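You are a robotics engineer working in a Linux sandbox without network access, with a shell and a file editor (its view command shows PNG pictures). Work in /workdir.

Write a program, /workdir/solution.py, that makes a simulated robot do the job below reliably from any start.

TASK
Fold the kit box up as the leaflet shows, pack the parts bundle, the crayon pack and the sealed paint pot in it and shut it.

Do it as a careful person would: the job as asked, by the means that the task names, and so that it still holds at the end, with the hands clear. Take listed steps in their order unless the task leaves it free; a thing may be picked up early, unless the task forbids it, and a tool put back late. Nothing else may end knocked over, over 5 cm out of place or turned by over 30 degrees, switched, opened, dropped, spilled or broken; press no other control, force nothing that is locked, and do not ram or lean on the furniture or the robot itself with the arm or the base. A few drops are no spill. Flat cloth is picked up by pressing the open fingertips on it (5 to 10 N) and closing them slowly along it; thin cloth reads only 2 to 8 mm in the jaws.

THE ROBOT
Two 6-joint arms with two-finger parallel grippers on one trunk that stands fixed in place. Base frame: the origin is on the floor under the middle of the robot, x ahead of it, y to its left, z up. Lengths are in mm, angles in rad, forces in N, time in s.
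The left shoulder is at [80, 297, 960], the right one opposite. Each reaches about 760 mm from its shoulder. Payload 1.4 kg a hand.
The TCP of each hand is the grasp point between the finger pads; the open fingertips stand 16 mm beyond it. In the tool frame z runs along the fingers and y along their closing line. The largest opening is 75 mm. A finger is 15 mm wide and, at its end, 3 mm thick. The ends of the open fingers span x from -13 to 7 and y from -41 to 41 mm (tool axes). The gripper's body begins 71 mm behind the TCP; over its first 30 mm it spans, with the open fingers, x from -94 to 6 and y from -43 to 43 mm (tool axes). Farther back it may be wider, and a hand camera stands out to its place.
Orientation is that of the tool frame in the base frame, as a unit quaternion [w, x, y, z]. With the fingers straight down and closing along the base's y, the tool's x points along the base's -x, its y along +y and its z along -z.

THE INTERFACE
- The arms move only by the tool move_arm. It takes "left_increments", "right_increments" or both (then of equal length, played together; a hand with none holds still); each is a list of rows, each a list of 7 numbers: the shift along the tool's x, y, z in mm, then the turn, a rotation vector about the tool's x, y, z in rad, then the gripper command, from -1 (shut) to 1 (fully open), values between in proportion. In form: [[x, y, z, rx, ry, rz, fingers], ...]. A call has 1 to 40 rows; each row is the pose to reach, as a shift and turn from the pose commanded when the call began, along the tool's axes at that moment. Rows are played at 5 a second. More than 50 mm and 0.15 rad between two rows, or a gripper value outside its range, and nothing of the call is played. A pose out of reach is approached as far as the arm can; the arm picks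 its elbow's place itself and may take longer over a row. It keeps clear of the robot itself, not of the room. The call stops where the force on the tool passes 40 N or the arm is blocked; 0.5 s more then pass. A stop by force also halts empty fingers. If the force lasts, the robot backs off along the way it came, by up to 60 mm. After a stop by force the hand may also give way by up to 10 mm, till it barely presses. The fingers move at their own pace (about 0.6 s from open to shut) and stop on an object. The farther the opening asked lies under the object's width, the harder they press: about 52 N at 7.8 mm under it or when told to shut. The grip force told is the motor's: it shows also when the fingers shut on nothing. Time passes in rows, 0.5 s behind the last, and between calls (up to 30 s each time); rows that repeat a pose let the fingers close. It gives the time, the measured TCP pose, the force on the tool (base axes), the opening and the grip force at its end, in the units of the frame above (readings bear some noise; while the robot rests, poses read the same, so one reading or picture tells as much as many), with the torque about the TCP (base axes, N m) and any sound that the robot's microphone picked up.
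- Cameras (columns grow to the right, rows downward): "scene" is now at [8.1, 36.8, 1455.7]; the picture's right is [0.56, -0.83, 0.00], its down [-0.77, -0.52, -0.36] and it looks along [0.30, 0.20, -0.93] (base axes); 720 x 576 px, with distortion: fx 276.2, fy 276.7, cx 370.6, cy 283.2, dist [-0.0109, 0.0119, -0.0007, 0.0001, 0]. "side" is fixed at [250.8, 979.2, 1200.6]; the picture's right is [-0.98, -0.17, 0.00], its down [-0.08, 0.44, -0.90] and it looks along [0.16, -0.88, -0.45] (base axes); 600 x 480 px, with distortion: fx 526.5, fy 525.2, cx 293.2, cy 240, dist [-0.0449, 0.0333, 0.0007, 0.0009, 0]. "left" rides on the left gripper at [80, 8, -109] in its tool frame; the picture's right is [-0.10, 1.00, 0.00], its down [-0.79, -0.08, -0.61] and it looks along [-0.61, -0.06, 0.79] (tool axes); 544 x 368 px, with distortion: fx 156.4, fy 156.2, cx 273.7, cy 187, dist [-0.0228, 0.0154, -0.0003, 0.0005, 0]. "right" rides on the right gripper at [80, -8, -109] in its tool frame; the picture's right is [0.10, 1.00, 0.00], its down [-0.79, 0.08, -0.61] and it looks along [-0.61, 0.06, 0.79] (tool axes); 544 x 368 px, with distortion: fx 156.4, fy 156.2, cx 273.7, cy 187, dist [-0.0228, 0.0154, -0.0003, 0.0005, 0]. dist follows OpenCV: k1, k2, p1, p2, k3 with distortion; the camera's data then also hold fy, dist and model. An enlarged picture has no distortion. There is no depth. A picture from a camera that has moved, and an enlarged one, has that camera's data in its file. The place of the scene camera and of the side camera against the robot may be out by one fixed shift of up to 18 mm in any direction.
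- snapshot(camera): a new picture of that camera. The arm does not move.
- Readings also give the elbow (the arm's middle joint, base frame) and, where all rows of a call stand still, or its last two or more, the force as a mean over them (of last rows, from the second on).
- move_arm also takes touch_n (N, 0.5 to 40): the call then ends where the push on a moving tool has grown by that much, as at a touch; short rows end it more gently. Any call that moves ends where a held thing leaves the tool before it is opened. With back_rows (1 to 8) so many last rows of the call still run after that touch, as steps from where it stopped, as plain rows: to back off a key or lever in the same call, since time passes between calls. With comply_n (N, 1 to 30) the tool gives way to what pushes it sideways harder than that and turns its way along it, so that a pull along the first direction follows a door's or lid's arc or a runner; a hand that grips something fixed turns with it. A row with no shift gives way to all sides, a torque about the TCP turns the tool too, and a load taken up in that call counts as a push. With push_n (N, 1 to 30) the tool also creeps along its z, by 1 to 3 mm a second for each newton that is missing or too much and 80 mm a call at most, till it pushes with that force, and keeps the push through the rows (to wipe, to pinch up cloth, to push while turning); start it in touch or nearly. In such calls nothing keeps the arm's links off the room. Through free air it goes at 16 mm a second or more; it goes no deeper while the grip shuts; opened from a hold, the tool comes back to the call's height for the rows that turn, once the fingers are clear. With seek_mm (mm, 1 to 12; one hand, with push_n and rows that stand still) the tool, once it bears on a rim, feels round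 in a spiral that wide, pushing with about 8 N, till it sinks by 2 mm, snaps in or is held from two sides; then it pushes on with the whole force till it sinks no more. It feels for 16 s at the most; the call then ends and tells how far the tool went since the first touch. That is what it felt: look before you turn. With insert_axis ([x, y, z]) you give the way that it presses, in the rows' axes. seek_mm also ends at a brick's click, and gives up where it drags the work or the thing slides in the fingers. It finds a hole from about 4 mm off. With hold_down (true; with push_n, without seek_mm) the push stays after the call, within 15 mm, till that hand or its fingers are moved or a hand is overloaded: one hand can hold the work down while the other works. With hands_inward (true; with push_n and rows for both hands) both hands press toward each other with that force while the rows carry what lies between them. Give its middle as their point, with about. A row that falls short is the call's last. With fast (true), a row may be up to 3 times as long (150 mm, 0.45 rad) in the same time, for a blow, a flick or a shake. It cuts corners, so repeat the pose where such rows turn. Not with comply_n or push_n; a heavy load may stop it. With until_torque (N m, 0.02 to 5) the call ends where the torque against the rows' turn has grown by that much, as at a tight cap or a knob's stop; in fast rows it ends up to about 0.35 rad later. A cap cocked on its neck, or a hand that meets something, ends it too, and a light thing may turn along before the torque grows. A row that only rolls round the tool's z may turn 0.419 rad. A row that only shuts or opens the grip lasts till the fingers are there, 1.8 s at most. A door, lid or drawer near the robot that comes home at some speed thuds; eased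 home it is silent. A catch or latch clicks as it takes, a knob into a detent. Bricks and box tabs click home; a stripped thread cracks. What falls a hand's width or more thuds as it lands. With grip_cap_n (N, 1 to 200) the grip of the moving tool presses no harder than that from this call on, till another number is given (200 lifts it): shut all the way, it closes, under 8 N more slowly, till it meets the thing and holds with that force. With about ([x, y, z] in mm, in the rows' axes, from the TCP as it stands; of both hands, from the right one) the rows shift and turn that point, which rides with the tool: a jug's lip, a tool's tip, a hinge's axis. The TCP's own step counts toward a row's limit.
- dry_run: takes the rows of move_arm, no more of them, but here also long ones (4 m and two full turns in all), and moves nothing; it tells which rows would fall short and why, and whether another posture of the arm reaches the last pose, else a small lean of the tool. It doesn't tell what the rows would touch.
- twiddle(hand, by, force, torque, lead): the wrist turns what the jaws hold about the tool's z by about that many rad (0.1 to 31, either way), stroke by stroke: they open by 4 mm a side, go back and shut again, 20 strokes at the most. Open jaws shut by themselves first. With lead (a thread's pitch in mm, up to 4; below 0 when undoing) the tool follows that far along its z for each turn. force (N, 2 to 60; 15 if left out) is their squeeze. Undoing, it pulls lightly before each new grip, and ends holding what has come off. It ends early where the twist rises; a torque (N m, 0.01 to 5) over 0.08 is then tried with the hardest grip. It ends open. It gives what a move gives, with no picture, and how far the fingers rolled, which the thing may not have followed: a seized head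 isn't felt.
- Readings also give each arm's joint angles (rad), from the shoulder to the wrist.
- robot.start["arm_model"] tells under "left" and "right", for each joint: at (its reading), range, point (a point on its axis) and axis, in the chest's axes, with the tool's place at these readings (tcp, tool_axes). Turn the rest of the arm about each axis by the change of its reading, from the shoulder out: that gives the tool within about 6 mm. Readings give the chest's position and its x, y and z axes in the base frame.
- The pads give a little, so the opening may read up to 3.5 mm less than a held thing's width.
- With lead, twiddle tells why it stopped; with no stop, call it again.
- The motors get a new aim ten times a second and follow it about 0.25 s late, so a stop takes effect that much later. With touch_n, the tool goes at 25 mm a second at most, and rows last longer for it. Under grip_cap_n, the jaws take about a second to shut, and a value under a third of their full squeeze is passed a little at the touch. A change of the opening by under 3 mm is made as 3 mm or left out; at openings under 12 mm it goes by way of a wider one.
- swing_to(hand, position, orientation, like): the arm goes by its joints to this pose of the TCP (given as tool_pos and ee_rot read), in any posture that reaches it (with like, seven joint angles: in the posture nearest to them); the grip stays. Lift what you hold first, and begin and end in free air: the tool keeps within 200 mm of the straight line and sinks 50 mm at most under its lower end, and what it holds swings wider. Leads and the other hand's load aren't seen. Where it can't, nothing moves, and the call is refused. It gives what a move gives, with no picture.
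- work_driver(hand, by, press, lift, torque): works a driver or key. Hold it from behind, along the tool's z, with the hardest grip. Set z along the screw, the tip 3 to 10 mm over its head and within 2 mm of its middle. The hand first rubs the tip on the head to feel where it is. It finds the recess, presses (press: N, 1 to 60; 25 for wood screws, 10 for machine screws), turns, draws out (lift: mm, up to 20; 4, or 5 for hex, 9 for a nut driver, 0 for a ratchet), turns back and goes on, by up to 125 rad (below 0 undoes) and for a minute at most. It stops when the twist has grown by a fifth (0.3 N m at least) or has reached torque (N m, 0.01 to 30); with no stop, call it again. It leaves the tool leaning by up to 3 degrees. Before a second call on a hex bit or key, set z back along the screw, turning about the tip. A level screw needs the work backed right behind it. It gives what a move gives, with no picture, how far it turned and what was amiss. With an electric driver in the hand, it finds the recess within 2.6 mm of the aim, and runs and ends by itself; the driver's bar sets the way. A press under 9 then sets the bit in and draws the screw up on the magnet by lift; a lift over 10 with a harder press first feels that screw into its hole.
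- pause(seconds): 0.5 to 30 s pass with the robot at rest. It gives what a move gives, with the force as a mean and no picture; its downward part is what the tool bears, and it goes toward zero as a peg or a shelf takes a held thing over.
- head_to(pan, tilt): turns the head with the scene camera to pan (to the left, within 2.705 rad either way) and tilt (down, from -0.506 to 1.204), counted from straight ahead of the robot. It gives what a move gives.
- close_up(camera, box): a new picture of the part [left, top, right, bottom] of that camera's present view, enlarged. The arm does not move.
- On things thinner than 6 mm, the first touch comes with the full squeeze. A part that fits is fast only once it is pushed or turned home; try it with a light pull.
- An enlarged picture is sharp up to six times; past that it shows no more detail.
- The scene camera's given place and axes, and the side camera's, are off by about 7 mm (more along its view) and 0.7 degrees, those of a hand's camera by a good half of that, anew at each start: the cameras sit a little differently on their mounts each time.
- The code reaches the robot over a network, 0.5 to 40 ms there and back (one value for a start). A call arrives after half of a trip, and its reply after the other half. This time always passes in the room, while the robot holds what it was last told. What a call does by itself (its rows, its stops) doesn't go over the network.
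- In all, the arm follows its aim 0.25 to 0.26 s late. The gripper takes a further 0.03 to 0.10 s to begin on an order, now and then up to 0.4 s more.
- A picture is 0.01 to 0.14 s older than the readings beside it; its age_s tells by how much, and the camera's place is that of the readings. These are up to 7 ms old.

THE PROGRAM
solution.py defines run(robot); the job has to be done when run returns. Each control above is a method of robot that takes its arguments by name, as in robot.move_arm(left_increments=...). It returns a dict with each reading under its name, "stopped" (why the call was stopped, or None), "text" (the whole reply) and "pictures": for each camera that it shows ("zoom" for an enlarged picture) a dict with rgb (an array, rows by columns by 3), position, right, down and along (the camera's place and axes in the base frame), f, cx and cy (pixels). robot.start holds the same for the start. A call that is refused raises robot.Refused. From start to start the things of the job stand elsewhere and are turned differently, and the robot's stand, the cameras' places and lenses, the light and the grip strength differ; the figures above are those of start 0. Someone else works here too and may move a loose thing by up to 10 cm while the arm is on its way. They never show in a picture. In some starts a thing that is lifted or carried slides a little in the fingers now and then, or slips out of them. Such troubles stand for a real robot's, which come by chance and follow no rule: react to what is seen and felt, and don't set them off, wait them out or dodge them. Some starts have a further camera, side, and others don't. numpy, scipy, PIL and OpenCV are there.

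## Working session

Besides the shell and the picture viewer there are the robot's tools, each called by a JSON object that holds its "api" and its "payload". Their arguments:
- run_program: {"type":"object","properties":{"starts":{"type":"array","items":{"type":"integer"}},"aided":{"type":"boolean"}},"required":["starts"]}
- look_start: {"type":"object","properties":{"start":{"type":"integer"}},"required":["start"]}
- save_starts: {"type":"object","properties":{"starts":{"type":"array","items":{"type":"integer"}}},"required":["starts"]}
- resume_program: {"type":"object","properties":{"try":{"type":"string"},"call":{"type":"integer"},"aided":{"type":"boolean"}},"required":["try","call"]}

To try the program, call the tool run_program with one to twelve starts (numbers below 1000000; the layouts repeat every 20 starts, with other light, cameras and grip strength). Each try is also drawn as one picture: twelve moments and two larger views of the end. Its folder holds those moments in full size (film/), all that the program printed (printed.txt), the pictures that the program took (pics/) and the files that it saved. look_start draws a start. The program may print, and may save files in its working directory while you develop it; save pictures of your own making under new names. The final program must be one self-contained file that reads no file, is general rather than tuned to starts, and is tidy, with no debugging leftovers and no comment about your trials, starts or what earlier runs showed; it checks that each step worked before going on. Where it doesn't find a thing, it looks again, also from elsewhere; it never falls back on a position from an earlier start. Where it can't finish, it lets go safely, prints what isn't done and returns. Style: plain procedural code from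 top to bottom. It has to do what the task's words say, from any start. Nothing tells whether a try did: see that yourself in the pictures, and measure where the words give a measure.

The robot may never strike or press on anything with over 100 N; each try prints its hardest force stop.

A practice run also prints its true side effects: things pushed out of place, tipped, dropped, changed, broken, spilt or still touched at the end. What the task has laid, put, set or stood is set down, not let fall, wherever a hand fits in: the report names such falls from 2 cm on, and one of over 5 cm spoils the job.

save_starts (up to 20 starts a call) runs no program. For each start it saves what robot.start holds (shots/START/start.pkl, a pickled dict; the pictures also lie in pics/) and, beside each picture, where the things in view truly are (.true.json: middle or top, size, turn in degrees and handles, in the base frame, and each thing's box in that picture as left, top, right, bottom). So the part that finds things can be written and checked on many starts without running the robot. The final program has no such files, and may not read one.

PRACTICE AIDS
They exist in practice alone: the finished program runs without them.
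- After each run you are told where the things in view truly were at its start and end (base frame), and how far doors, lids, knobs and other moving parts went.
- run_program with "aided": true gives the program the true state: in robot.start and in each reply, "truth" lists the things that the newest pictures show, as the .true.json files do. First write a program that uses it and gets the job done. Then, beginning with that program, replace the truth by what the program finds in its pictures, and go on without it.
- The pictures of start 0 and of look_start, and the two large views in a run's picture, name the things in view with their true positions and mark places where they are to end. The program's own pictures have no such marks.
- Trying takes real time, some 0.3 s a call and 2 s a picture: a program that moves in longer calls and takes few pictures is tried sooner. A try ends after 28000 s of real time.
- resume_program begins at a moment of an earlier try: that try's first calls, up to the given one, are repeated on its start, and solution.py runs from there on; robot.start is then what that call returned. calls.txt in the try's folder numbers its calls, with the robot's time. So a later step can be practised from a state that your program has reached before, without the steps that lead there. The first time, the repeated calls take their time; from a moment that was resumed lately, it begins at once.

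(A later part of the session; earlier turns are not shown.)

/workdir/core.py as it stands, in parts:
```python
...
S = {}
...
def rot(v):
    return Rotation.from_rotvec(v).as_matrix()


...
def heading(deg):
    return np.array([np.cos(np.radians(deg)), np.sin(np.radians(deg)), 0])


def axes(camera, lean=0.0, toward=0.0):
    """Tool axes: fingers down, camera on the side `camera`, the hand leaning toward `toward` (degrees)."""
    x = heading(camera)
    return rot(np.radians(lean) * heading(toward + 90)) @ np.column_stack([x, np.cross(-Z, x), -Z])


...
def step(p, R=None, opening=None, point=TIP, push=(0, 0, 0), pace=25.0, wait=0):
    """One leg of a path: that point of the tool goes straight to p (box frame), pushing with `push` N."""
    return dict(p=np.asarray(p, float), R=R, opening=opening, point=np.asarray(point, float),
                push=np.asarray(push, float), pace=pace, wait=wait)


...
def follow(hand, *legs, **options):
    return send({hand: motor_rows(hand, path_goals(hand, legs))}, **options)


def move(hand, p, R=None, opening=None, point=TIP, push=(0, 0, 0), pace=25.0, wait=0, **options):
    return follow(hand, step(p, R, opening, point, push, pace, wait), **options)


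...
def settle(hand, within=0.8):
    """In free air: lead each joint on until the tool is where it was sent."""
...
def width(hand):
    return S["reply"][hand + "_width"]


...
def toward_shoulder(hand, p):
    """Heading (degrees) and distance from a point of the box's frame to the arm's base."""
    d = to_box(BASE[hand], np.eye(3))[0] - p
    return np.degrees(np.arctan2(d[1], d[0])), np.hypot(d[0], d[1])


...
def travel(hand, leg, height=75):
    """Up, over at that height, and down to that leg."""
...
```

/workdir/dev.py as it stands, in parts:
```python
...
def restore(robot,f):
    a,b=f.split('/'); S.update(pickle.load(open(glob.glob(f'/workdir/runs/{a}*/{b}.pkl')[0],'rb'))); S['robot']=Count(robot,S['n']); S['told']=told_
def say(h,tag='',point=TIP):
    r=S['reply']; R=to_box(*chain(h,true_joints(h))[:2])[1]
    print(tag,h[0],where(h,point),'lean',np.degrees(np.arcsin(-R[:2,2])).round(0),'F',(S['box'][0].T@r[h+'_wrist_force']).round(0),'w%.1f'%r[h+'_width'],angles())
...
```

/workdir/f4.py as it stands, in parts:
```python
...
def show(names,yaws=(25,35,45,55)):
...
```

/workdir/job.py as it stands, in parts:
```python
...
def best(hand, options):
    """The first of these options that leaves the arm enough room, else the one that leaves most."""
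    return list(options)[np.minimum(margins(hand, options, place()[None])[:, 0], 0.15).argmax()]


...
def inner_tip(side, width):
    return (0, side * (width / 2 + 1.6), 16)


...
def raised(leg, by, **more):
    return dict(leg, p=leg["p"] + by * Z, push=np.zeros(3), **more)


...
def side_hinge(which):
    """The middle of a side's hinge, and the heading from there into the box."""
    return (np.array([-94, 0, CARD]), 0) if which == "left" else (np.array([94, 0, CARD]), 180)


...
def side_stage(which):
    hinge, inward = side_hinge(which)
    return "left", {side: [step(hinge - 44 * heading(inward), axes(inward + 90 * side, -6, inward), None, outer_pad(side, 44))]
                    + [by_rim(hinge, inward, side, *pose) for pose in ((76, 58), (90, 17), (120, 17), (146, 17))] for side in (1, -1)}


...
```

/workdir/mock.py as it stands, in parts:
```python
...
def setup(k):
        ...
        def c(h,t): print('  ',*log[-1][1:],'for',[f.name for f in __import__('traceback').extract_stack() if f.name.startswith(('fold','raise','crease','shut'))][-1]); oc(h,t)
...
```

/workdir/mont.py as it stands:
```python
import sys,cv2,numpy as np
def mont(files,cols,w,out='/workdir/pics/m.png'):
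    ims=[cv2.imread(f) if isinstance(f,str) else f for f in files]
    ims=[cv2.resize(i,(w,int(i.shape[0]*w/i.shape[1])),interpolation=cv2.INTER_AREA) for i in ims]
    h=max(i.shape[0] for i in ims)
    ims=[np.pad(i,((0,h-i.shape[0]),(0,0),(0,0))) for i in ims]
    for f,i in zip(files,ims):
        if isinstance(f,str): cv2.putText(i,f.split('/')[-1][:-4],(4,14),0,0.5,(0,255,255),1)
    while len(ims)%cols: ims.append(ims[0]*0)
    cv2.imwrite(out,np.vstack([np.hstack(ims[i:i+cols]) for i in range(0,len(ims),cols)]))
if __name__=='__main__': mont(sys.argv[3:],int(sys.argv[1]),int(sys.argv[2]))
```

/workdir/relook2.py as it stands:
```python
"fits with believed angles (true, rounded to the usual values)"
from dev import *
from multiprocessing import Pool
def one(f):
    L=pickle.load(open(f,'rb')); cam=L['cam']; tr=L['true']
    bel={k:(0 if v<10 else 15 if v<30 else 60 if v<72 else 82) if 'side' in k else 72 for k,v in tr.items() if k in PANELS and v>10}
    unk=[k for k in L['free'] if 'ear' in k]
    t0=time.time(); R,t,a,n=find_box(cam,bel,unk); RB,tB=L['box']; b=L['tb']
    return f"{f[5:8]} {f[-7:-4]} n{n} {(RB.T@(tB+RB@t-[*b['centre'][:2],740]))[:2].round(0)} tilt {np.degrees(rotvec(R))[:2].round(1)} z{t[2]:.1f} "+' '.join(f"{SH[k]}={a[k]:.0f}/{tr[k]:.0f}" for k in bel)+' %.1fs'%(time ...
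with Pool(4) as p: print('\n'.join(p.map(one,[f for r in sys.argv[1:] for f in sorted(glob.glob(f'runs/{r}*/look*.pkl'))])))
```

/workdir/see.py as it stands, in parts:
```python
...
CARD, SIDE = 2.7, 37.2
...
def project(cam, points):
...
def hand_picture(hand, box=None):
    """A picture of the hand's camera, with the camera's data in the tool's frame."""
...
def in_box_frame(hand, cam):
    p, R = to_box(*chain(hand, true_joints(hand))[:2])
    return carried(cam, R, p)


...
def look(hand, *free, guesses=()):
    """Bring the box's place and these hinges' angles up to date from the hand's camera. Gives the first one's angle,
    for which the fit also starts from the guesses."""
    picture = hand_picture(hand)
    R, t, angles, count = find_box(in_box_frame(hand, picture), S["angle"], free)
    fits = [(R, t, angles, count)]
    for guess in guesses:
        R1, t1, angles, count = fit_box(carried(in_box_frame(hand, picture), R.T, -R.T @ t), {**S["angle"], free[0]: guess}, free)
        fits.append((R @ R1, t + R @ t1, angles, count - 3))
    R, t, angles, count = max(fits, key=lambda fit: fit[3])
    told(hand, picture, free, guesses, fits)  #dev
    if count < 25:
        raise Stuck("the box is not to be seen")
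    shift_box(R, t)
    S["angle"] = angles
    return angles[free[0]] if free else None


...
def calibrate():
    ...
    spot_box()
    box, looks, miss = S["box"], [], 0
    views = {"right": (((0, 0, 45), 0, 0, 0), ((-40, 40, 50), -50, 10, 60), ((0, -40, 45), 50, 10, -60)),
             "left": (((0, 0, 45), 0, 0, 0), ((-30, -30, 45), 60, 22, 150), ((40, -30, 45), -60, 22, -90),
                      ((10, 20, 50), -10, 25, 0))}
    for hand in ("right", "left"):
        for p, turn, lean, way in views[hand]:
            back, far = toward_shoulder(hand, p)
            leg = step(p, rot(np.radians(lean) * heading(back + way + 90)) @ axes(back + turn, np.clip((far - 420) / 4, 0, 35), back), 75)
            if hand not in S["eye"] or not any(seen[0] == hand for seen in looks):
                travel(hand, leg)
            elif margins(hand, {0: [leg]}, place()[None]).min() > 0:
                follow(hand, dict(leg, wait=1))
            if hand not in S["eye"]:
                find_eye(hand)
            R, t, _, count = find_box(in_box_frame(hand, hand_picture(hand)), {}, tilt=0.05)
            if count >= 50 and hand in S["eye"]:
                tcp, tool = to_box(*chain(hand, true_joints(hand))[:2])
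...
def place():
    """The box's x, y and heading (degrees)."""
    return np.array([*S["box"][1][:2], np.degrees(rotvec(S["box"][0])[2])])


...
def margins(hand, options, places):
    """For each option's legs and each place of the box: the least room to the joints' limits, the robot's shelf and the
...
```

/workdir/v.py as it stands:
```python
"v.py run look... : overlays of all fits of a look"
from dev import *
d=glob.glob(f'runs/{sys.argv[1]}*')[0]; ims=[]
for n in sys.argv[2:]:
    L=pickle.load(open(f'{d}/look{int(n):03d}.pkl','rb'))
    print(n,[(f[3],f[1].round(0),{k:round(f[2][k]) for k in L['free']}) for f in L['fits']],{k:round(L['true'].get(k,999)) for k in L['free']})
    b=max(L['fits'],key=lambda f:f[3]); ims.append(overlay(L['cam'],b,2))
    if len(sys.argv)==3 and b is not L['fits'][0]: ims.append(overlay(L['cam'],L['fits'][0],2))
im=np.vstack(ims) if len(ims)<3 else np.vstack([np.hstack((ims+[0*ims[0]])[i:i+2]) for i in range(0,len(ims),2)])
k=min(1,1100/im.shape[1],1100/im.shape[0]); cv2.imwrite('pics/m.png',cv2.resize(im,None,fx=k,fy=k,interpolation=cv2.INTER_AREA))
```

{"api": "run_program", "payload": {"starts": [0,7], "aided": true}}

```text
start 0: the program ran to its end; ended at 62 s after 30 calls; force stops 0; side effects: none; picture: runs/091_start0/film.png
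truly, at the start (base frame, mm): kit box middle [360.0, 256.0, 741.0], turned 23.0 degrees; parts bundle middle [610.0, 120.0, 755.0], turned 31.0 degrees; kit box inside top [359.0, 257.0, 743.0], turned 23.0 degrees; crayon pack middle [652.0, 51.0, 755.0], turned 31.0 degrees; sealed paint pot middle [693.0, -17.0, 759.0], turned 31.0 degrees; kit box left side middle [256.0, 212.0, 741.0], turned to 0.0 degrees (shut 90.0, open 0.0); kit box left back ear middle [218.0, 304.0, 741.0], turned to 0.0 degrees (shut 90.0, open 0.0); kit box back wall middle [321.0, 348.0, 741.0], turned to -0.0 degrees (shut 90.0, open 0.0); kit box left front ear middle [295.0, 119.0, 741.0], turned to 0.0 degrees (shut 90.0, open 0.0); kit box front wall middle [398.0, 163.0, 741.0], turned to -0.0 degrees (shut 90.0, open 0.0); kit box wall top middle [407.0, 143.0, 741.0], turned to 0.0 degrees (shut 90.0, open 0.0); kit box right side middle [464.0, 299.0, 741.0], turned to 0.0 degrees (shut 90.0, open 0.0); kit box inner wall middle [415.0, 123.0, 741.0], turned to 0.0 degrees (shut 90.0, open 0.0); kit box left lid wing middle [188.0, 398.0, 741.0], turned to 0.0 degrees (shut 90.0, open 0.0); kit box lid middle [284.0, 436.0, 741.0], turned to 0.0 degrees (shut 90.0, open 0.0); kit box right back ear middle [425.0, 391.0, 741.0], turned to 0.0 degrees (shut 90.0, open 0.0)
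truly, at the end (base frame, mm): kit box middle [360.0, 256.0, 741.0], turned 23.0 degrees; parts bundle middle [610.0, 120.0, 755.0], turned 31.0 degrees; kit box inside top [359.0, 257.0, 743.0], turned 23.0 degrees; crayon pack middle [652.0, 51.0, 755.0], turned 31.0 degrees; sealed paint pot middle [693.0, -17.0, 759.0], turned 31.0 degrees; kit box front wall middle [398.0, 163.0, 741.0], turned to -0.0 degrees (shut 90.0, open 0.0); kit box back wall middle [321.0, 348.0, 741.0], turned to -0.0 degrees (shut 90.0, open 0.0); kit box right side middle [464.0, 299.0, 741.0], turned to 0.0 degrees (shut 90.0, open 0.0); kit box left side middle [256.0, 212.0, 741.0], turned to 0.0 degrees (shut 90.0, open 0.0); kit box wall top middle [407.0, 143.0, 741.0], turned to 0.0 degrees (shut 90.0, open 0.0); kit box inner wall middle [415.0, 123.0, 741.0], turned to 0.0 degrees (shut 90.0, open 0.0); kit box right front ear middle [502.0, 206.0, 741.0], turned to 0.0 degrees (shut 90.0, open 0.0); kit box right back ear middle [425.0, 391.0, 741.0], turned to 0.0 degrees (shut 90.0, open 0.0); kit box left front ear middle [295.0, 119.0, 741.0], turned to 0.0 degrees (shut 90.0, open 0.0); kit box left back ear middle [218.0, 304.0, 741.0], turned to 0.0 degrees (shut 90.0, open 0.0); kit box lid middle [284.0, 436.0, 741.0], turned to 0.0 degrees (shut 90.0, open 0.0)
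truly, parts that move: kit box left side turns from 90 (shut) to 0 (open) degrees: 0 at the start, 0 to 0 on the way, 0 at the end; kit box left back ear turns from 90 (shut) to 0 (open) degrees: 0 at the start, 0 to 0 on the way, 0 at the end; kit box back wall turns from 90 (shut) to 0 (open) degrees: -0 at the start, -0 to -0 on the way, -0 at the end; kit box left front ear turns from 90 (shut) to 0 (open) degrees: 0 at the start, 0 to 0 on the way, 0 at the end; kit box front wall turns from 90 (shut) to 0 (open) degrees: -0 at the start, -0 to -0 on the way, -0 at the end; kit box wall top turns from 90 (shut) to 0 (open) degrees: 0 at the start, 0 to 0 on the way, 0 at the end; kit box right side turns from 90 (shut) to 0 (open) degrees: 0 at the start, 0 to 0 on the way, 0 at the end; kit box inner wall turns from 90 (shut) to 0 (open) degrees: 0 at the start, 0 to 0 on the way, 0 at the end
 reach its work
KEEP fail30 call 30 t 61.9  box 360,256 23
END the right hand can't reach its work

start 7: the program ran to its end; ended at 286 s after 159 calls; force stops 0; side effects: none; picture: runs/091_start7/film.png
truly, at the start (base frame, mm): kit box middle [380.0, 55.0, 741.0], turned 29.0 degrees; parts bundle middle [650.0, -102.0, 755.0], turned -53.0 degrees; kit box inside top [380.0, 57.0, 743.0], turned 29.0 degrees; crayon pack middle [586.0, -151.0, 755.0], turned -53.0 degrees; sealed paint pot middle [523.0, -199.0, 759.0], turned -53.0 degrees; kit box back wall middle [332.0, 143.0, 741.0], turned to -0.0 degrees (shut 90.0, open 0.0); kit box left back ear middle [234.0, 88.0, 741.0], turned to 0.0 degrees (shut 90.0, open 0.0); kit box lid middle [287.0, 226.0, 741.0], turned to 0.0 degrees (shut 90.0, open 0.0); kit box left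 front ear middle [331.0, -87.0, 741.0], turned to 0.0 degrees (shut 90.0, open 0.0); kit box left side middle [282.0, 1.0, 741.0], turned to 0.0 degrees (shut 90.0, open 0.0); kit box right back ear middle [431.0, 196.0, 741.0], turned to 0.0 degrees (shut 90.0, open 0.0); kit box left lid wing middle [195.0, 179.0, 741.0], turned to 0.0 degrees (shut 90.0, open 0.0); kit box right side middle [479.0, 109.0, 741.0], turned to 0.0 degrees (shut 90.0, open 0.0); kit box inner wall middle [450.0, -71.0, 741.0], turned to 0.0 degrees (shut 90.0, open 0.0); kit box right lid wing middle [376.0, 278.0, 741.0], turned to 0.0 degrees (shut 90.0, open 0.0); kit box wall top middle [439.0, -52.0, 741.0], turned to 0.0 degrees (shut 90.0, open 0.0)
truly, at the end (base frame, mm): kit box middle [365.0, 103.0, 742.0], turned 36.0 degrees; parts bundle middle [650.0, -102.0, 755.0], turned -53.0 degrees; kit box inside top [364.0, 104.0, 743.0], turned 36.0 degrees; crayon pack middle [586.0, -151.0, 755.0], turned -53.0 degrees; sealed paint pot middle [523.0, -199.0, 759.0], turned -53.0 degrees; kit box right back ear middle [388.0, 242.0, 759.0], turned to -6.7 degrees (shut 90.0, open 0.0); kit box right side middle [445.0, 160.0, 760.0], turned to 78.3 degrees (shut 90.0, open 0.0); kit box right lid wing middle [333.0, 323.0, 742.0], turned to 0.3 degrees (shut 90.0, open 0.0); kit box back wall middle [307.0, 184.0, 742.0], turned to -0.1 degrees (shut 90.0, open 0.0); box leaflet middle [599.0, 252.0, 873.0], turned -51.0 degrees; kit box right front ear middle [477.0, 79.0, 764.0], turned to 72.6 degrees (shut 90.0, open 0.0); kit box lid middle [251.0, 260.0, 741.0], turned to 0.1 degrees (shut 90.0, open 0.0); kit box left back ear middle [227.0, 125.0, 759.0], turned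 to -3.5 degrees (shut 90.0, open 0.0); kit box front wall middle [424.0, 21.0, 741.0], turned to 0.0 degrees (shut 90.0, open 0.0); kit box left side middle [286.0, 45.0, 760.0], turned to 78.0 degrees (shut 90.0, open 0.0); kit box wall top middle [437.0, 4.0, 742.0], turned to 0.2 degrees (shut 90.0, open 0.0)
truly, parts that move: kit box back wall turns from 90 (shut) to 0 (open) degrees: -0 at the start, -0.2 to 0.7 on the way, -0.1 at the end; kit box left back ear turns from 90 (shut) to 0 (open) degrees: 0 at the start, -16.4 to 0.6 on the way, -3.5 at the end; kit box lid turns from 90 (shut) to 0 (open) degrees: 0 at the start, -0.2 to 0.2 on the way, 0.1 at the end; kit box left front ear turns from 90 (shut) to 0 (open) degrees: 0 at the start, -16 to 116.9 on the way, 67.1 at the end; kit box left side turns from 90 (shut) to 0 (open) degrees: 0 at the start, 0 to 143.4 on the way, 78 at the end; kit box right back ear turns from 90 (shut) to 0 (open) degrees: 0 at the start, -20.2 to 0.1 on the way, -6.7 at the end; kit box left lid wing turns from 90 (shut) to 0 (open) degrees: 0 at the start, 0 to 0.2 on the way, 0.2 at the end; kit box right side turns from 90 (shut) to 0 (open) degrees: 0 at the start, 0 to 144.9 on the way, 78.3 at the end
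l 159 t 285.8 LS=78 RS=78 LFE=67 RFE=73 LBE=-4 RBE=-7 box 365,103 36
END the box is not to be seen
```

```bash
cd /workdir && cat > show.sh <<'E'
#!/bin/bash
# show.sh pattern [run] : lines of a run's starts (default newest run)
r=${2:-$(ls runs | tail -1 | cut -c1-3)}
for d in runs/${r}*; do echo "== $d"; grep -E "$1" $d/printed.txt | grep -v '^ *$' | sed 's/\. / /g; s/\.\]/]/g; s/\[ */[/g; s/  */ /g; s/,74[0-9] / /; s/ t0$//' | cut -c1-${W:-130}; done
E
./show.sh 'cal|look|FAIL|!|place|crease 36|bent|swept|carried'
```

```text
== runs/091_start0
 ! [0 0 45] [1.1 1.4 0.4 0.7 1.6 0 ] [371.2 266 740 ]
FAIL calibrate () the right hand can't reach its work
KEEP fail10 call 10 t 19.6 box 360,256 23
 ! [0 0 45] [1.1 1.4 0.4 0.7 1.6 0 ] [371.1 266 740 ]
FAIL calibrate () the right hand can't reach its work
KEEP fail20 call 20 t 40.8 box 360,256 23
 ! [0 0 45] [1.1 1.4 0.4 0.7 1.6 -0 ] [370.8 266 740 ]
FAIL calibrate () the right hand can't reach its work
KEEP fail30 call 30 t 61.9 box 360,256 23
== runs/091_start7
 cal r 127 [-1.9 4.5 2.6] 0.1 [78.2 -2.6 -105.2]
 cal r 142 [0.4 -0.7 1.4] 0.8 [78.2 -2.6 -105.2]
 cal r 127 [0.2 0.6 1.1] 1.1 [78.2 -2.6 -105.2]
 cal l 92 [-0.4 -10.1 0.1] 1.1 [83.4 7.7 -107.5]
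 cal l 125 [-0.9 -1.1 2 ] 1.1 [83.4 7.7 -107.5]
 cal l 93 [1.2 0.1 -0.7] 1.1 [83.4 7.7 -107.5]
 cal l 90 [0.3 -1.8 1 ] 1.1 [83.4 7.7 -107.5]
KEEP cal call 44 t 77.5 box 380,55 29
 look48 l [87] [1 2] -0.0 err [-5 7] 
crease 36 l [87 -3.4 -1.7] lean [-34 1] F [3 -2 20] w28.8 
FAIL fold_side right the right side did not come up
KEEP fail57 call 57 t 105.4 box 381,55 29
 look65 l [90] [2 -1] 0.3 err [-4 6] 
crease 36 l [87.8 -2.1 -2.1] lean [-34 1] F [3 -2 21] w33.6 RS=41
 ! stopped in row 7 (left hand): the held thing left the tool; the commanded p []
 look87 l [67] [-4 -0] -0.7 err [-2 5] 
bent l [75 -5.6 16 ] lean [-56 1] F [-2 0 10] w2.0 RS=145 RFE=-20 RBE=-20 box 386,51 28
 place [371 56 29] -0.20 -> [350 110 36] [26 92 54 114]
 look95 l [55] [9 -4] -0.9 err [-6 6] 
carried l [93.7 -1.5 20 ] lean [-0 30] F [2 -1 0] w2.0 box 360,107 36
 look104 l [86] [-1 -2] -0.1 err [-8 6] 
crease 36 l [-91.7 0.8 -1.3] lean [36 -0] F [-4 2 24] w33.6 LS=41
 look123 l [70] [6 -4] 0.1 err [-11 4] 
bent l [-72.1 0.7 15.6] lean [54 -0] F [-2 4 9] w2.0 LS=143 LFE=-16 LBE=-16 box 369,109 36
KEEP sides call 127 t 230.1 LS=83 RS=83 LFE=-3 RFE=-6 LBE=-4 RBE=-7 box 364,104 36
 place [357 108 36] 0.20 -> [350 110 36] [28 93 54 114]
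 look132 l [58] [-4 -3] 0.7 err [-7 4] 
swept l [-45.8 -93.4 1.7] lean [6 -1] F [0 -4 13] w39.4 LS=79 LFE=117 box 362,101 36
 look141 l [59, 52] [-5 1] 0.1 err [-7 6] LFE=74/67
 place [352 101 37] 0.21 -> [350 110 36] [28 98 54 114]
 look146 l [59] [2 -1] -0.3 err [-5 5] 
swept l [45.3 -91.4 -0.3] lean [-6 -2] F [-2 7 14] w39.2 RS=80 RFE=126 box 366,102 36
 look155 l [58, 53] [4 -1] -0.1 err [-6 4] RFE=75/73
KEEP ears call 155 t 281.3 LS=78 RS=78 LFE=67 RFE=73 LBE=-4 RBE=-7 box 365,103 36
 place [358 103 36] 0.56 -> [358 103 36] [56 96 55 115]
 look159 l [22] [1 3] 0.1 err [-5 7] 
FAIL fold_front () the box is not to be seen
KEEP fail159 call 159 t 285.8 LS=78 RS=78 LFE=67 RFE=73 LBE=-4 RBE=-7 box 365,103 36
```

```bash
cd /workdir && python3 - <<'E'
s=open('see.py').read()
s=s.replace('''            leg = step(p, rot(np.radians(lean) * heading(back + way + 90)) @ axes(back + turn, np.clip((far - 420) / 4, 0, 35), back), 75)
''','''            R = rot(np.radians(lean) * heading(back + way + 90)) @ axes(back + turn, np.clip((far - 420) / 4, 0, 35), back)
            leg = step(p + max(0, far - 565) * heading(back), R, 75)
''')
open('see.py','w').write(s)
E
cat > /tmp/a.py <<'E'
import sys; sys.path.insert(0,'/workdir')
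from mock import *
views = {"right": (((0, 0, 45), 0, 0, 0), ((-40, 40, 50), -50, 10, 60), ((0, -40, 45), 50, 10, -60)),
             "left": (((0, 0, 45), 0, 0, 0), ((-30, -30, 45), 60, 22, 150), ((40, -30, 45), -60, 22, -90),
                      ((10, 20, 50), -10, 25, 0))}
for k in range(20):
    setup(k); out=[]
    for hand in ('right','left'):
        for p, turn, lean, way in views[hand]:
            back, far = toward_shoulder(hand, p)
            R = rot(np.radians(lean) * heading(back + way + 90)) @ axes(back + turn, np.clip((far - 420) / 4, 0, 35), back)
            leg = step(p + max(0, far - 565) * heading(back), R, 75)
            out.append(int(100*margins(hand, {0: [leg]}, place()[None]).min()))
    print(k,out,end='; ')
E
python3 /tmp/a.py
cat > solution.py <<'E'
import sys,traceback; sys.path.insert(0,'/workdir')
from job import *
def run(robot):
    restore(robot,'091_start7/cal'); S['pics']=1; print(list(S['cams']))
    which='right'; name, (hinge, inward), side = which + " side", side_hinge(which), best(*side_stage(which))
    travel("left", step(hinge + 55 * Z, axes(inward + 90 * side), 46, inner_tip(side, 46))); look('left')
    R = lambda lean: axes(inward + 90 * side, lean, inward)
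    tip = lambda w=None: inner_tip(side, width("left") if w is None else w)
    spot, span, down = hinge + 5 * heading(inward), SIDE + 1.8, (0, 0, -25)
    def shot(tag):
        say('left',tag,tip()); c=hand_picture('left',[214,140,334,221]); v=in_box_frame('left',c); im=c['rgb'][...,::-1].copy()
        for u in (94,131.2):
            for q in project(v,[(u,y,2.7) for y in range(-30,31,10)]): cv2.circle(im,tuple(q.round().astype(int).tolist()),2,(0,255,0),-1)
        cv2.imwrite(tag+'.png',im)
    leg=step(spot, R(-3.3), span + 7, tip(span + 7), down)
    follow("left", raised(leg, 5, pace=12)); settle("left"); shot('a')
    follow("left", raised(leg, -2, pace=3), dict(leg, pace=4)); shot('b')
    follow("left", *[step(spot, None, span + k, tip(span + max(k, 0)), down, wait=2 * (k == -9)) for k in (3.7, 0.4, -3, -9)], grip_cap_n=19); shot('c')
    move("left", spot, R(12), span - 9, tip(), down, pace=12); shot('d')
    print('\n'*1200+' '*1200)
E
```

```text
0 [70, 6, 74, 84, 44, 74, 58]; 1 [71, 17, 92, 83, 37, 73, 53]; 2 [74, 95, 100, 60, -3, 61, 92]; 3 [71, 24, 91, 85, 34, 78, 30]; 4 [70, 91, 100, 59, -5, 69, 96]; 5 [55, 8, 62, 69, 45, 78, 22]; 6 [70, 63, 100, 71, 15, 61, 77]; 7 [63, 75, 95, 60, -8, 71, 96]; 8 [70, 55, 100, 72, 18, 62, 76]; 9 [73, 20, 96, 83, 35, 74, 47]; 10 [70, 28, 89, 75, 34, 64, 77]; 11 [70, 4, 80, 87, 43, 77, 37]; 12 [70, 16, 81, 83, 43, 72, 62]; 13 [70, 15, 82, 87, 37, 80, 28]; 14 [70, 33, 88, 81, 30, 72, 59]; 15 [70, 64, 101, 66, 14, 62, 89]; 16 [62, 30, 85, 80, 31, 70, 45]; 17 [66, 56, 98, 69, 13, 58, 81]; 18 [71, 53, 102, 71, 17, 60, 78]; 19 [67, 52, 98, 70, 18, 58, 81]; 
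```

{"api": "resume_program", "payload": {"try": "091_start7", "call": 44, "aided": true}}

```text
start 7: the program ran to its end; ended at 102 s after 15 calls; force stops 0; side effects: kit box is still touched; kit box right side is still touched; picture: runs/092_start7/film.png
truly, at the start (base frame, mm): kit box middle [380.0, 55.0, 741.0], turned 29.0 degrees; parts bundle middle [650.0, -102.0, 755.0], turned -53.0 degrees; kit box inside top [380.0, 57.0, 743.0], turned 29.0 degrees; crayon pack middle [586.0, -151.0, 755.0], turned -53.0 degrees; sealed paint pot middle [523.0, -199.0, 759.0], turned -53.0 degrees; kit box back wall middle [332.0, 143.0, 741.0], turned to -0.0 degrees (shut 90.0, open 0.0); kit box left back ear middle [234.0, 88.0, 741.0], turned to 0.0 degrees (shut 90.0, open 0.0); kit box lid middle [287.0, 226.0, 741.0], turned to 0.0 degrees (shut 90.0, open 0.0); kit box left front ear middle [331.0, -87.0, 741.0], turned to 0.0 degrees (shut 90.0, open 0.0); kit box left side middle [282.0, 1.0, 741.0], turned to 0.0 degrees (shut 90.0, open 0.0); kit box right back ear middle [431.0, 196.0, 741.0], turned to 0.0 degrees (shut 90.0, open 0.0); kit box left lid wing middle [195.0, 179.0, 741.0], turned to 0.0 degrees (shut 90.0, open 0.0); kit box right side middle [479.0, 109.0, 741.0], turned to 0.0 degrees (shut 90.0, open 0.0); kit box inner wall middle [450.0, -71.0, 741.0], turned to 0.0 degrees (shut 90.0, open 0.0); kit box right lid wing middle [376.0, 278.0, 741.0], turned to 0.0 degrees (shut 90.0, open 0.0); kit box wall top middle [439.0, -52.0, 741.0], turned to 0.0 degrees (shut 90.0, open 0.0)
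truly, at the end (base frame, mm): kit box middle [381.0, 55.0, 741.0], turned 29.0 degrees; parts bundle middle [650.0, -102.0, 755.0], turned -53.0 degrees; kit box inside top [380.0, 57.0, 743.0], turned 29.0 degrees; crayon pack middle [586.0, -151.0, 755.0], turned -53.0 degrees; sealed paint pot middle [523.0, -199.0, 759.0], turned -53.0 degrees; kit box right side middle [479.0, 109.0, 746.0], turned to 14.9 degrees (shut 90.0, open 0.0); kit box right back ear middle [431.0, 196.0, 746.0], turned to 0.1 degrees (shut 90.0, open 0.0); kit box right front ear middle [527.0, 21.0, 746.0], turned to 0.0 degrees (shut 90.0, open 0.0); kit box front wall middle [429.0, -33.0, 742.0], turned to 0.0 degrees (shut 90.0, open 0.0); kit box back wall middle [332.0, 143.0, 741.0], turned to 0.1 degrees (shut 90.0, open 0.0); kit box wall top middle [440.0, -52.0, 742.0], turned to -0.0 degrees (shut 90.0, open 0.0); kit box inner wall middle [450.0, -71.0, 742.0], turned to -0.0 degrees (shut 90.0, open 0.0); box leaflet middle [599.0, 252.0, 873.0], turned -51.0 degrees; kit box right lid wing middle [376.0, 278.0, 742.0], turned to 0.0 degrees (shut 90.0, open 0.0); kit box left side middle [282.0, 1.0, 742.0], turned to -0.0 degrees (shut 90.0, open 0.0); kit box lid middle [287.0, 226.0, 742.0], turned to -0.1 degrees (shut 90.0, open 0.0)
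truly, parts that move: kit box back wall turns from 90 (shut) to 0 (open) degrees: -0 at the start, -0 to 0.1 on the way, 0.1 at the end; kit box left back ear turns from 90 (shut) to 0 (open) degrees: 0 at the start, 0 to 0 on the way, 0 at the end; kit box lid turns from 90 (shut) to 0 (open) degrees: 0 at the start, -0.1 to 0 on the way, -0.1 at the end; kit box left front ear turns from 90 (shut) to 0 (open) degrees: 0 at the start, 0 to 0 on the way, 0 at the end; kit box left side turns from 90 (shut) to 0 (open) degrees: 0 at the start, 0 to 0 on the way, -0 at the end; kit box right back ear turns from 90 (shut) to 0 (open) degrees: 0 at the start, 0 to 0.1 on the way, 0.1 at the end; kit box left lid wing turns from 90 (shut) to 0 (open) degrees: 0 at the start, 0 to 0 on the way, 0 at the end; kit box right side turns from 90 (shut) to 0 (open) degrees: 0 at the start, 0 to 14.9 on the way, 14.9 at the end
20.] w38.8  box 381,55,741 29 t0
d l [91.4 -3.6 -1.2] lean [-12.   1.] F [ 2.  0. 18.] w33.8 RS=15
```

```bash
cd /workdir && ./show.sh . ; d=$(ls -d runs/092*); python3 mont.py 2 1000 $d/a.png $d/b.png $d/c.png $d/d.png
```

```text
== runs/092_start7
['scene', 'right', 'left', 'side']
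 look48 l [87] [0 1] -0.1 err [-5 7] 
a l [89.5 0.4 10 ] lean [3 0] F [3 -6 -2] w46.0 box 380,55 29
b l [91 -1.2 -2.3] lean [3 0] F [-4 4 21] w46.0 
c l [89.7 -2.3 -2.5] lean [3 0] F [1 -0 20] w38.8 box 381,55 29
d l [91.4 -3.6 -1.2] lean [-12 1] F [2 0 18] w33.8 RS=15
```

View /workdir/pics/m.png

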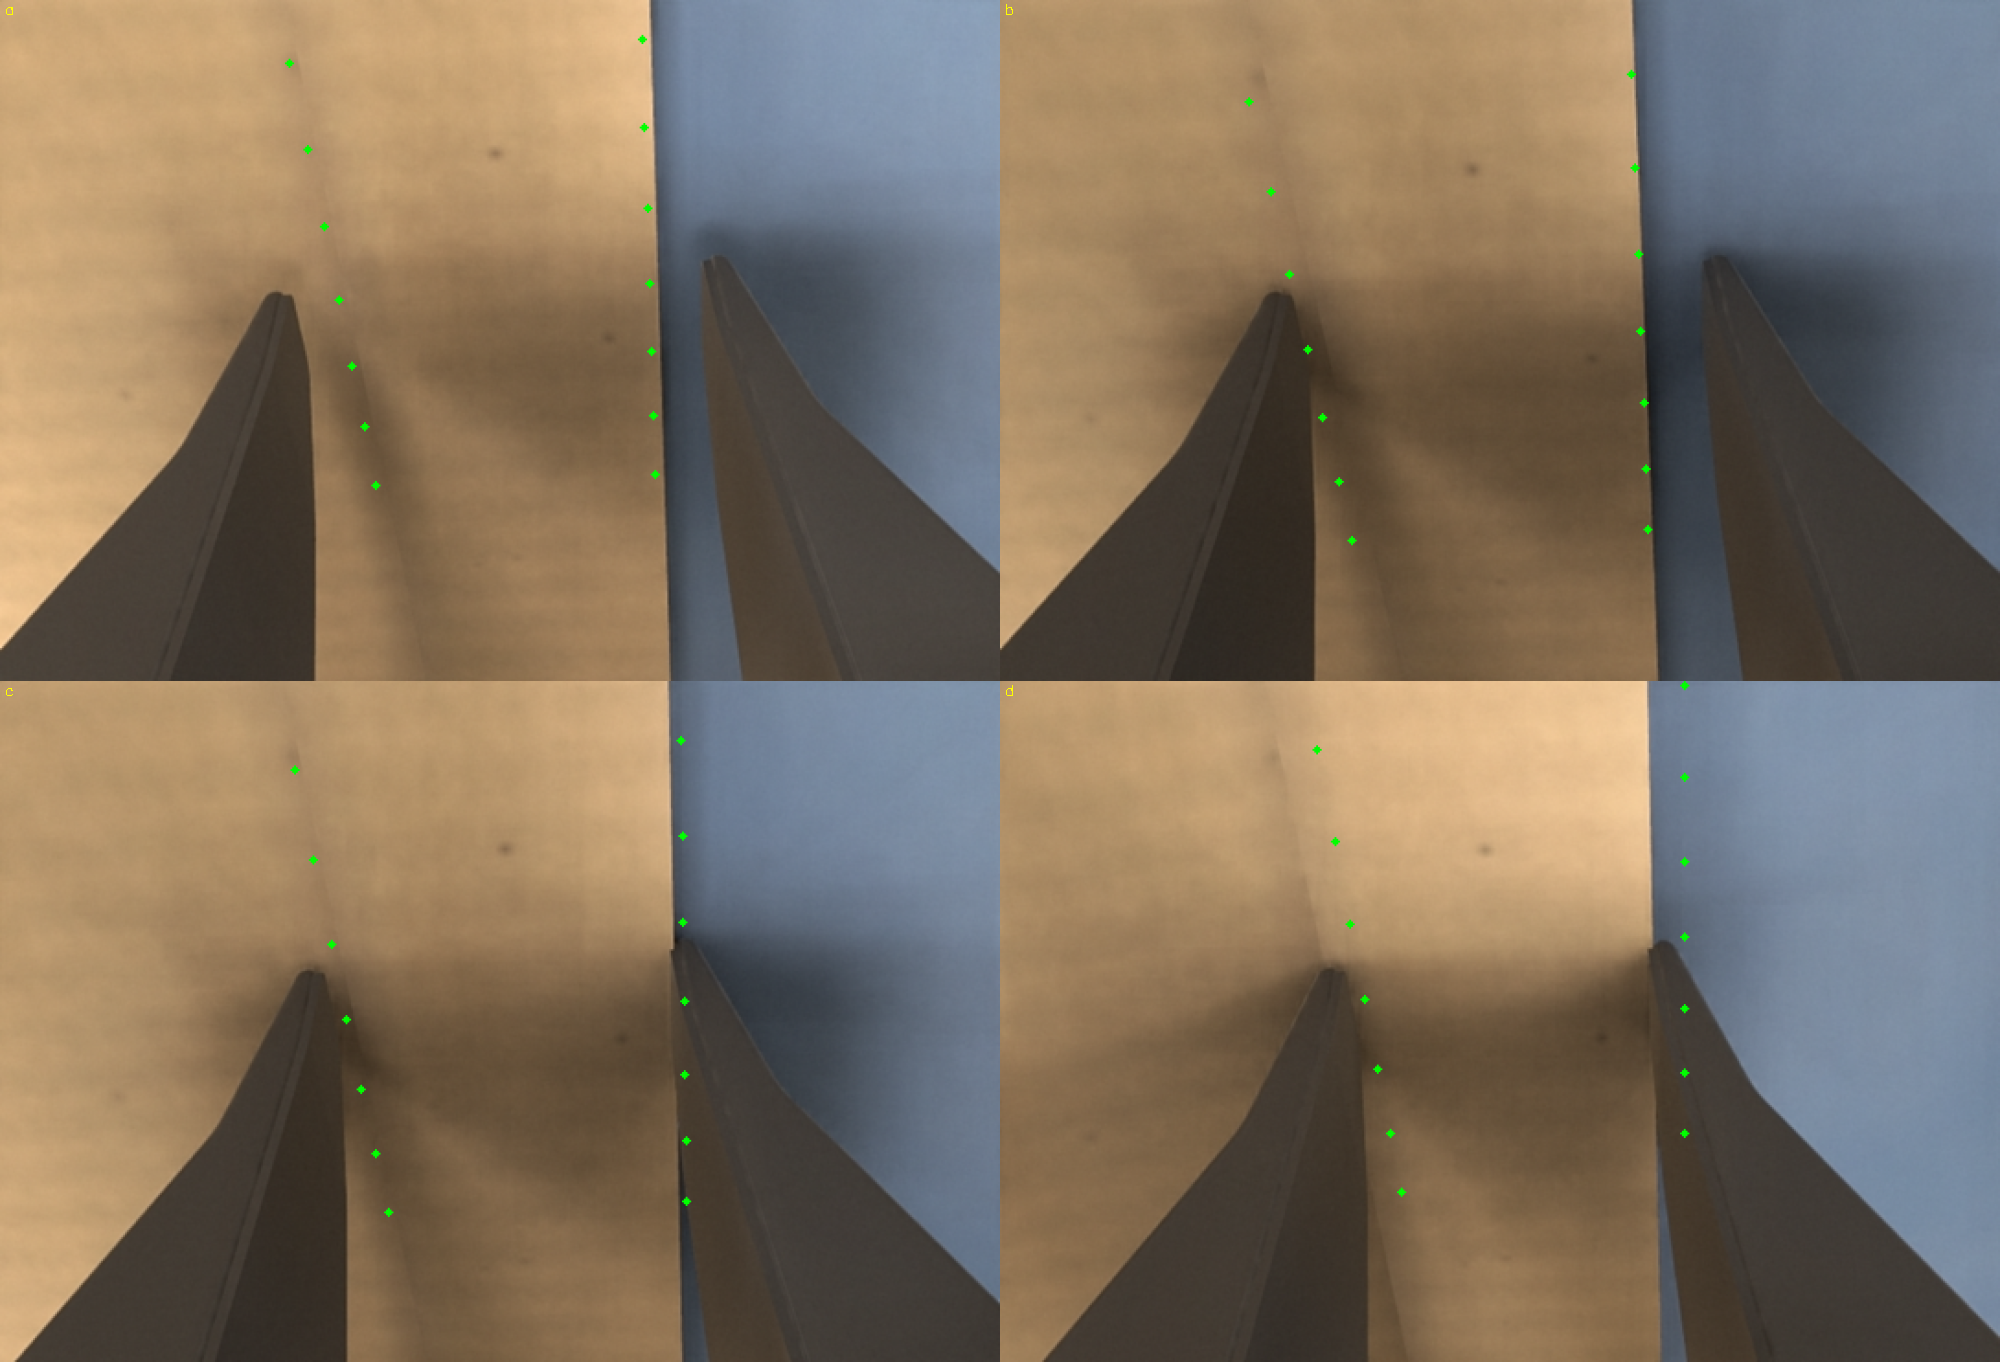

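```bash
cd /workdir; sed -i 's/k=min(1,1100\/im.shape\[1\],1100\/im.shape\[0\])/k=min(1,900\/im.shape[1],900\/im.shape[0])/' v.py; python3 v.py 091_start7 159
```

```text
159 [(22, array([ 1.,  3., -1.]), {})] {}
```

View /workdir/pics/m.png

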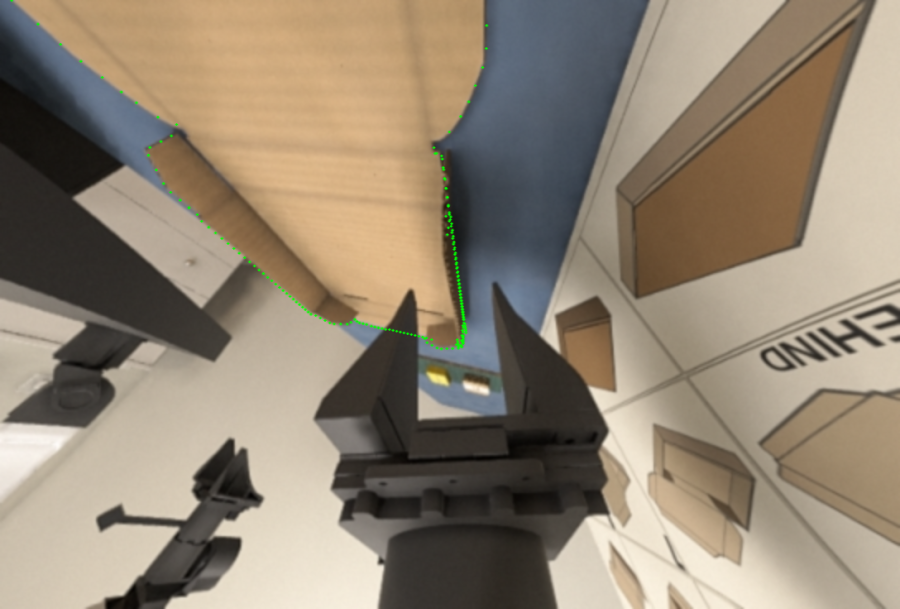

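```bash
cd /workdir && python3 - <<'E'
s=open('see.py').read()
s=s.replace("    if count < 25:\n","    if count < 12:\n")
open('see.py','w').write(s)
s=open('job.py').read()
s=s.replace('''           grip_cap_n=19)
''','''           grip_cap_n=19); say("left", "squeezed", tip())
''')
open('job.py','w').write(s)
E
cat > go.py <<'E'
"go.py 'python statements' : write solution.py for an experiment"
import sys
body='\n        '.join(sys.argv[1:])
open('/workdir/solution.py','w').write(f'''import sys,traceback; sys.path.insert(0,'/workdir')
from job import *
def run(robot):
    try:
        {body}
    except Stuck as e: print('END',e)
    except Exception: traceback.print_exc(file=sys.stdout)
    print('\\n'*1200+' '*1200)
''')
E
python3 go.py "restore(robot,'091_start7/ears'); S['pics']=1" "attempt(fold_front,tries=1); keep('front'); fold_back(); fold_lid(); attempt(shut,tries=1); keep('shut')"
```

```text
(no output)
```

{"api": "resume_program", "payload": {"try": "091_start7", "call": 155, "aided": true}}

```text
start 7: the program ran to its end; ended at 332 s after 42 calls; force stops 0; side effects: kit box right side is still touched; kit box inner is still touched; picture: runs/093_start7/film.png
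truly, at the start (base frame, mm): kit box middle [380.0, 55.0, 741.0], turned 29.0 degrees; parts bundle middle [650.0, -102.0, 755.0], turned -53.0 degrees; kit box inside top [380.0, 57.0, 743.0], turned 29.0 degrees; crayon pack middle [586.0, -151.0, 755.0], turned -53.0 degrees; sealed paint pot middle [523.0, -199.0, 759.0], turned -53.0 degrees; kit box back wall middle [332.0, 143.0, 741.0], turned to -0.0 degrees (shut 90.0, open 0.0); kit box left back ear middle [234.0, 88.0, 741.0], turned to 0.0 degrees (shut 90.0, open 0.0); kit box lid middle [287.0, 226.0, 741.0], turned to 0.0 degrees (shut 90.0, open 0.0); kit box left front ear middle [331.0, -87.0, 741.0], turned to 0.0 degrees (shut 90.0, open 0.0); kit box left side middle [282.0, 1.0, 741.0], turned to 0.0 degrees (shut 90.0, open 0.0); kit box right back ear middle [431.0, 196.0, 741.0], turned to 0.0 degrees (shut 90.0, open 0.0); kit box left lid wing middle [195.0, 179.0, 741.0], turned to 0.0 degrees (shut 90.0, open 0.0); kit box right side middle [479.0, 109.0, 741.0], turned to 0.0 degrees (shut 90.0, open 0.0); kit box inner wall middle [450.0, -71.0, 741.0], turned to 0.0 degrees (shut 90.0, open 0.0); kit box right lid wing middle [376.0, 278.0, 741.0], turned to 0.0 degrees (shut 90.0, open 0.0); kit box wall top middle [439.0, -52.0, 741.0], turned to 0.0 degrees (shut 90.0, open 0.0)
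truly, at the end (base frame, mm): kit box middle [366.0, 105.0, 741.0], turned 34.0 degrees; parts bundle middle [650.0, -102.0, 755.0], turned -53.0 degrees; kit box inside top [365.0, 107.0, 743.0], turned 34.0 degrees; crayon pack middle [586.0, -151.0, 755.0], turned -53.0 degrees; sealed paint pot middle [523.0, -199.0, 759.0], turned -53.0 degrees; kit box front wall middle [411.0, 37.0, 760.0], turned to 90.7 degrees (shut 90.0, open 0.0); kit box wall top middle [411.0, 38.0, 782.0], turned to 9.6 degrees (shut 90.0, open 0.0); kit box right back ear middle [391.0, 241.0, 760.0], turned to -6.6 degrees (shut 90.0, open 0.0); kit box inner wall middle [408.0, 43.0, 803.0], turned to 5.0 degrees (shut 90.0, open 0.0); kit box right side middle [444.0, 157.0, 760.0], turned to 92.3 degrees (shut 90.0, open 0.0); kit box left front ear middle [345.0, -2.0, 766.0], turned to 91.8 degrees (shut 90.0, open 0.0); kit box right front ear middle [468.0, 79.0, 759.0], turned to 90.0 degrees (shut 90.0, open 0.0); kit box back wall middle [311.0, 189.0, 741.0], turned to 0.1 degrees (shut 90.0, open 0.0); kit box left side middle [283.0, 50.0, 759.0], turned to 73.6 degrees (shut 90.0, open 0.0); kit box right lid wing middle [342.0, 327.0, 742.0], turned to 1.1 degrees (shut 90.0, open 0.0); kit box lid middle [258.0, 268.0, 742.0], turned to -0.1 degrees (shut 90.0, open 0.0)
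truly, parts that move: kit box back wall turns from 90 (shut) to 0 (open) degrees: -0 at the start, -0.2 to 14.7 on the way, 0.1 at the end; kit box left back ear turns from 90 (shut) to 0 (open) degrees: 0 at the start, -16.4 to 0.6 on the way, -3.5 at the end; kit box lid turns from 90 (shut) to 0 (open) degrees: 0 at the start, -0.2 to 13.3 on the way, -0.1 at the end; kit box left front ear turns from 90 (shut) to 0 (open) degrees: 0 at the start, -16 to 116.9 on the way, 91.8 at the end; kit box left side turns from 90 (shut) to 0 (open) degrees: 0 at the start, 0 to 143.4 on the way, 73.6 at the end; kit box right back ear turns from 90 (shut) to 0 (open) degrees: 0 at the start, -20.2 to 0.1 on the way, -6.6 at the end; kit box left lid wing turns from 90 (shut) to 0 (open) degrees: 0 at the start, 0 to 0.2 on the way, 0.2 at the end; kit box right side turns from 90 (shut) to 0 (open) degrees: 0 at the start, 0 to 144.9 on the way, 92.3 at the end
2 LFE=92 RFE=90 FW=91 WT=10 IW=5 LBE=-4 RBE=-7 box 366,105 34
END the front wall did not roll over
```

```bash
cd /workdir && ./show.sh . | head -90
```

```text
== runs/093_start7
 place [358 103 36] 0.56 -> [358 103 36] [56 96 55 115]
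 look159 l [13] [1 2] 0.1 err [-5 7] 
pinch l [95.9 54.1 8.7] lean [17 22] F [-1 1 2] w2.0 RS=72 box 366,103 36
tipped l [97.5 71.4 43.3] lean [16 51] F [4 -1 -2] w2.0 BW=14 LID=13 box 355,119,805 36 t31
beside r [-24.2 -124.2 110.3] lean [-16 -10] F [2 -0 0] w0.0 box 354,119,806 36 t32
lower r [-24.7 -117.9 108.2] lean [-16 -10] F [2 -3 1] w0.0 RS=80 FW=7 WT=4 IW=3 BW=11 LID=10 box 358,119,802 32 t25
lower r [-22.2 -120 98.7] lean [-17 -9] F [0 -4 2] w0.0 RS=85 FW=14 WT=8 IW=6 BW=9 LID=8 box 358,117,796 30 t21
lower r [-21.2 -111.3 83 ] lean [-17 -7] F [0 -3 2] w0.0 LS=76 RS=82 LFE=69 RFE=76 FW=40 WT=11 IW=9 BW=4 LID=4 box 360,111,775 32 
lower r [-22.3 -91.4 60.3] lean [-17 -6] F [1 -3 2] w0.0 LS=74 RS=76 LFE=84 RFE=85 FW=75 WT=9 BW=1 LID=1 box 368,103,751 33 t4
upright l [97 49.2 9.8] lean [-1 23] F [8 -1 4] w2.0 RS=92 RFE=89 FW=76 WT=6 IW=5 box 368,104 34 t1
KEEP raised call 173 t 305.4 LS=74 RS=92 LFE=85 RFE=89 FW=76 WT=6 IW=5 LBE=-4 RBE=-7 box 368,104 34
guide [-1 -5 1] r [-24.5 -77.2 68.1] lean [-16 -1] F [-9 -3 -2] w39.8 LFE=89 FW=90 IW=4 box 368,104 34 t1
guide [1 -4 0] r [-25.5 -78.8 68.7] lean [-16 -2] F [2 -1 -1] w39.8 WT=5
guide [3 -2 2] r [-27.5 -70.5 65.4] lean [-15 -2] F [-9 -6 2] w39.6 LFE=92 WT=9 IW=6 box 367,104 34 t1
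guide [3 -2 2] r [-27.7 -70.7 65.2] lean [-15 -2] F [-2 -3 2] w39.8 
guide [3 6 1] r [-27.5 -70.7 62.3] lean [-15 -1] F [1 -4 5] w39.6 
guide [3 5 2] r [-27.9 -69.5 61.5] lean [-14 -0] F [-7 -5 3] w39.6 WT=11 box 367,104 34
guide [4 11 10] r [-28.8 -75.8 43.5] lean [-13 2] F [-3 -5 7] w39.6 RFE=92 WT=9 box 367,105 34
guide [4 10 10] r [-29.4 -74.7 43.2] lean [-12 3] F [-6 -8 5] w39.6 RFE=94
guide [4 9 9] r [-29.1 -73.5 44 ] lean [-11 4] F [-8 -8 2] w39.4 RFE=102 FW=91 box 366,105 34
guide [5 8 1] r [-29.8 -73.1 43.6] lean [-10 6] F [-7 -9 8] w39.4 LFE=94 RFE=105 WT=11
guide [5 8 2] r [-29.7 -73 43.3] lean [-9 7] F [-7 -9 7] w39.2 RFE=108
guide [5 9 6] r [-30.4 -73.9 38.6] lean [-8 7] F [-12 -11 6] w39.2 RFE=110 WT=13
guide [6 10 2] r [-30.6 -74.5 37 ] lean [-8 8] F [-7 -8 11] w39.2 IW=8
guide [6 10 2] r [-30.6 -74.5 37 ] lean [-8 8] F [-7 -7 11] w39.2 
guide [6 10 2] r [-30.6 -74.5 37 ] lean [-8 8] F [-7 -7 11] w39.2 
guide [4 19 2] r [-28.9 -75.2 35.7] lean [-8 9] F [2 -9 14] w39.2 RFE=112
guide [4 19 2] r [-29.5 -75.3 35.7] lean [-8 9] F [-3 -10 10] w39.2 
guide [2 25 -4] r [-26.9 -79.9 32.3] lean [-9 5] F [5 -0 8] w33.8 RFE=100 WT=11
guide [1 23 3] r [-25.6 -78.4 24.6] lean [-9 7] F [-5 -7 11] w33.6 RFE=108 WT=15 IW=11
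guide [-2 21 -4] r [-23.1 -78.2 22.4] lean [-9 9] F [2 -8 12] w25.6 RFE=113 WT=17
guide [-2 22 -3] r [-22.7 -78.5 21.2] lean [-10 9] F [4 -7 14] w25.6 
KEEP rolled call 196 t 326.6 LS=74 RS=92 LFE=95 RFE=113 FW=92 WT=18 IW=11 LBE=-4 RBE=-7 box 366,105 34
squeezed r [-27 -95.1 6.8] lean [-16 2] F [3 -2 2] w0.0 LFE=92 RFE=90 WT=10 IW=5
FAIL fold_front () the front wall did not roll over
KEEP fail197 call 197 t 331.8 LS=74 RS=92 LFE=92 RFE=90 FW=91 WT=10 IW=5 LBE=-4 RBE=-7 box 366,105 34
END the front wall did not roll over
```

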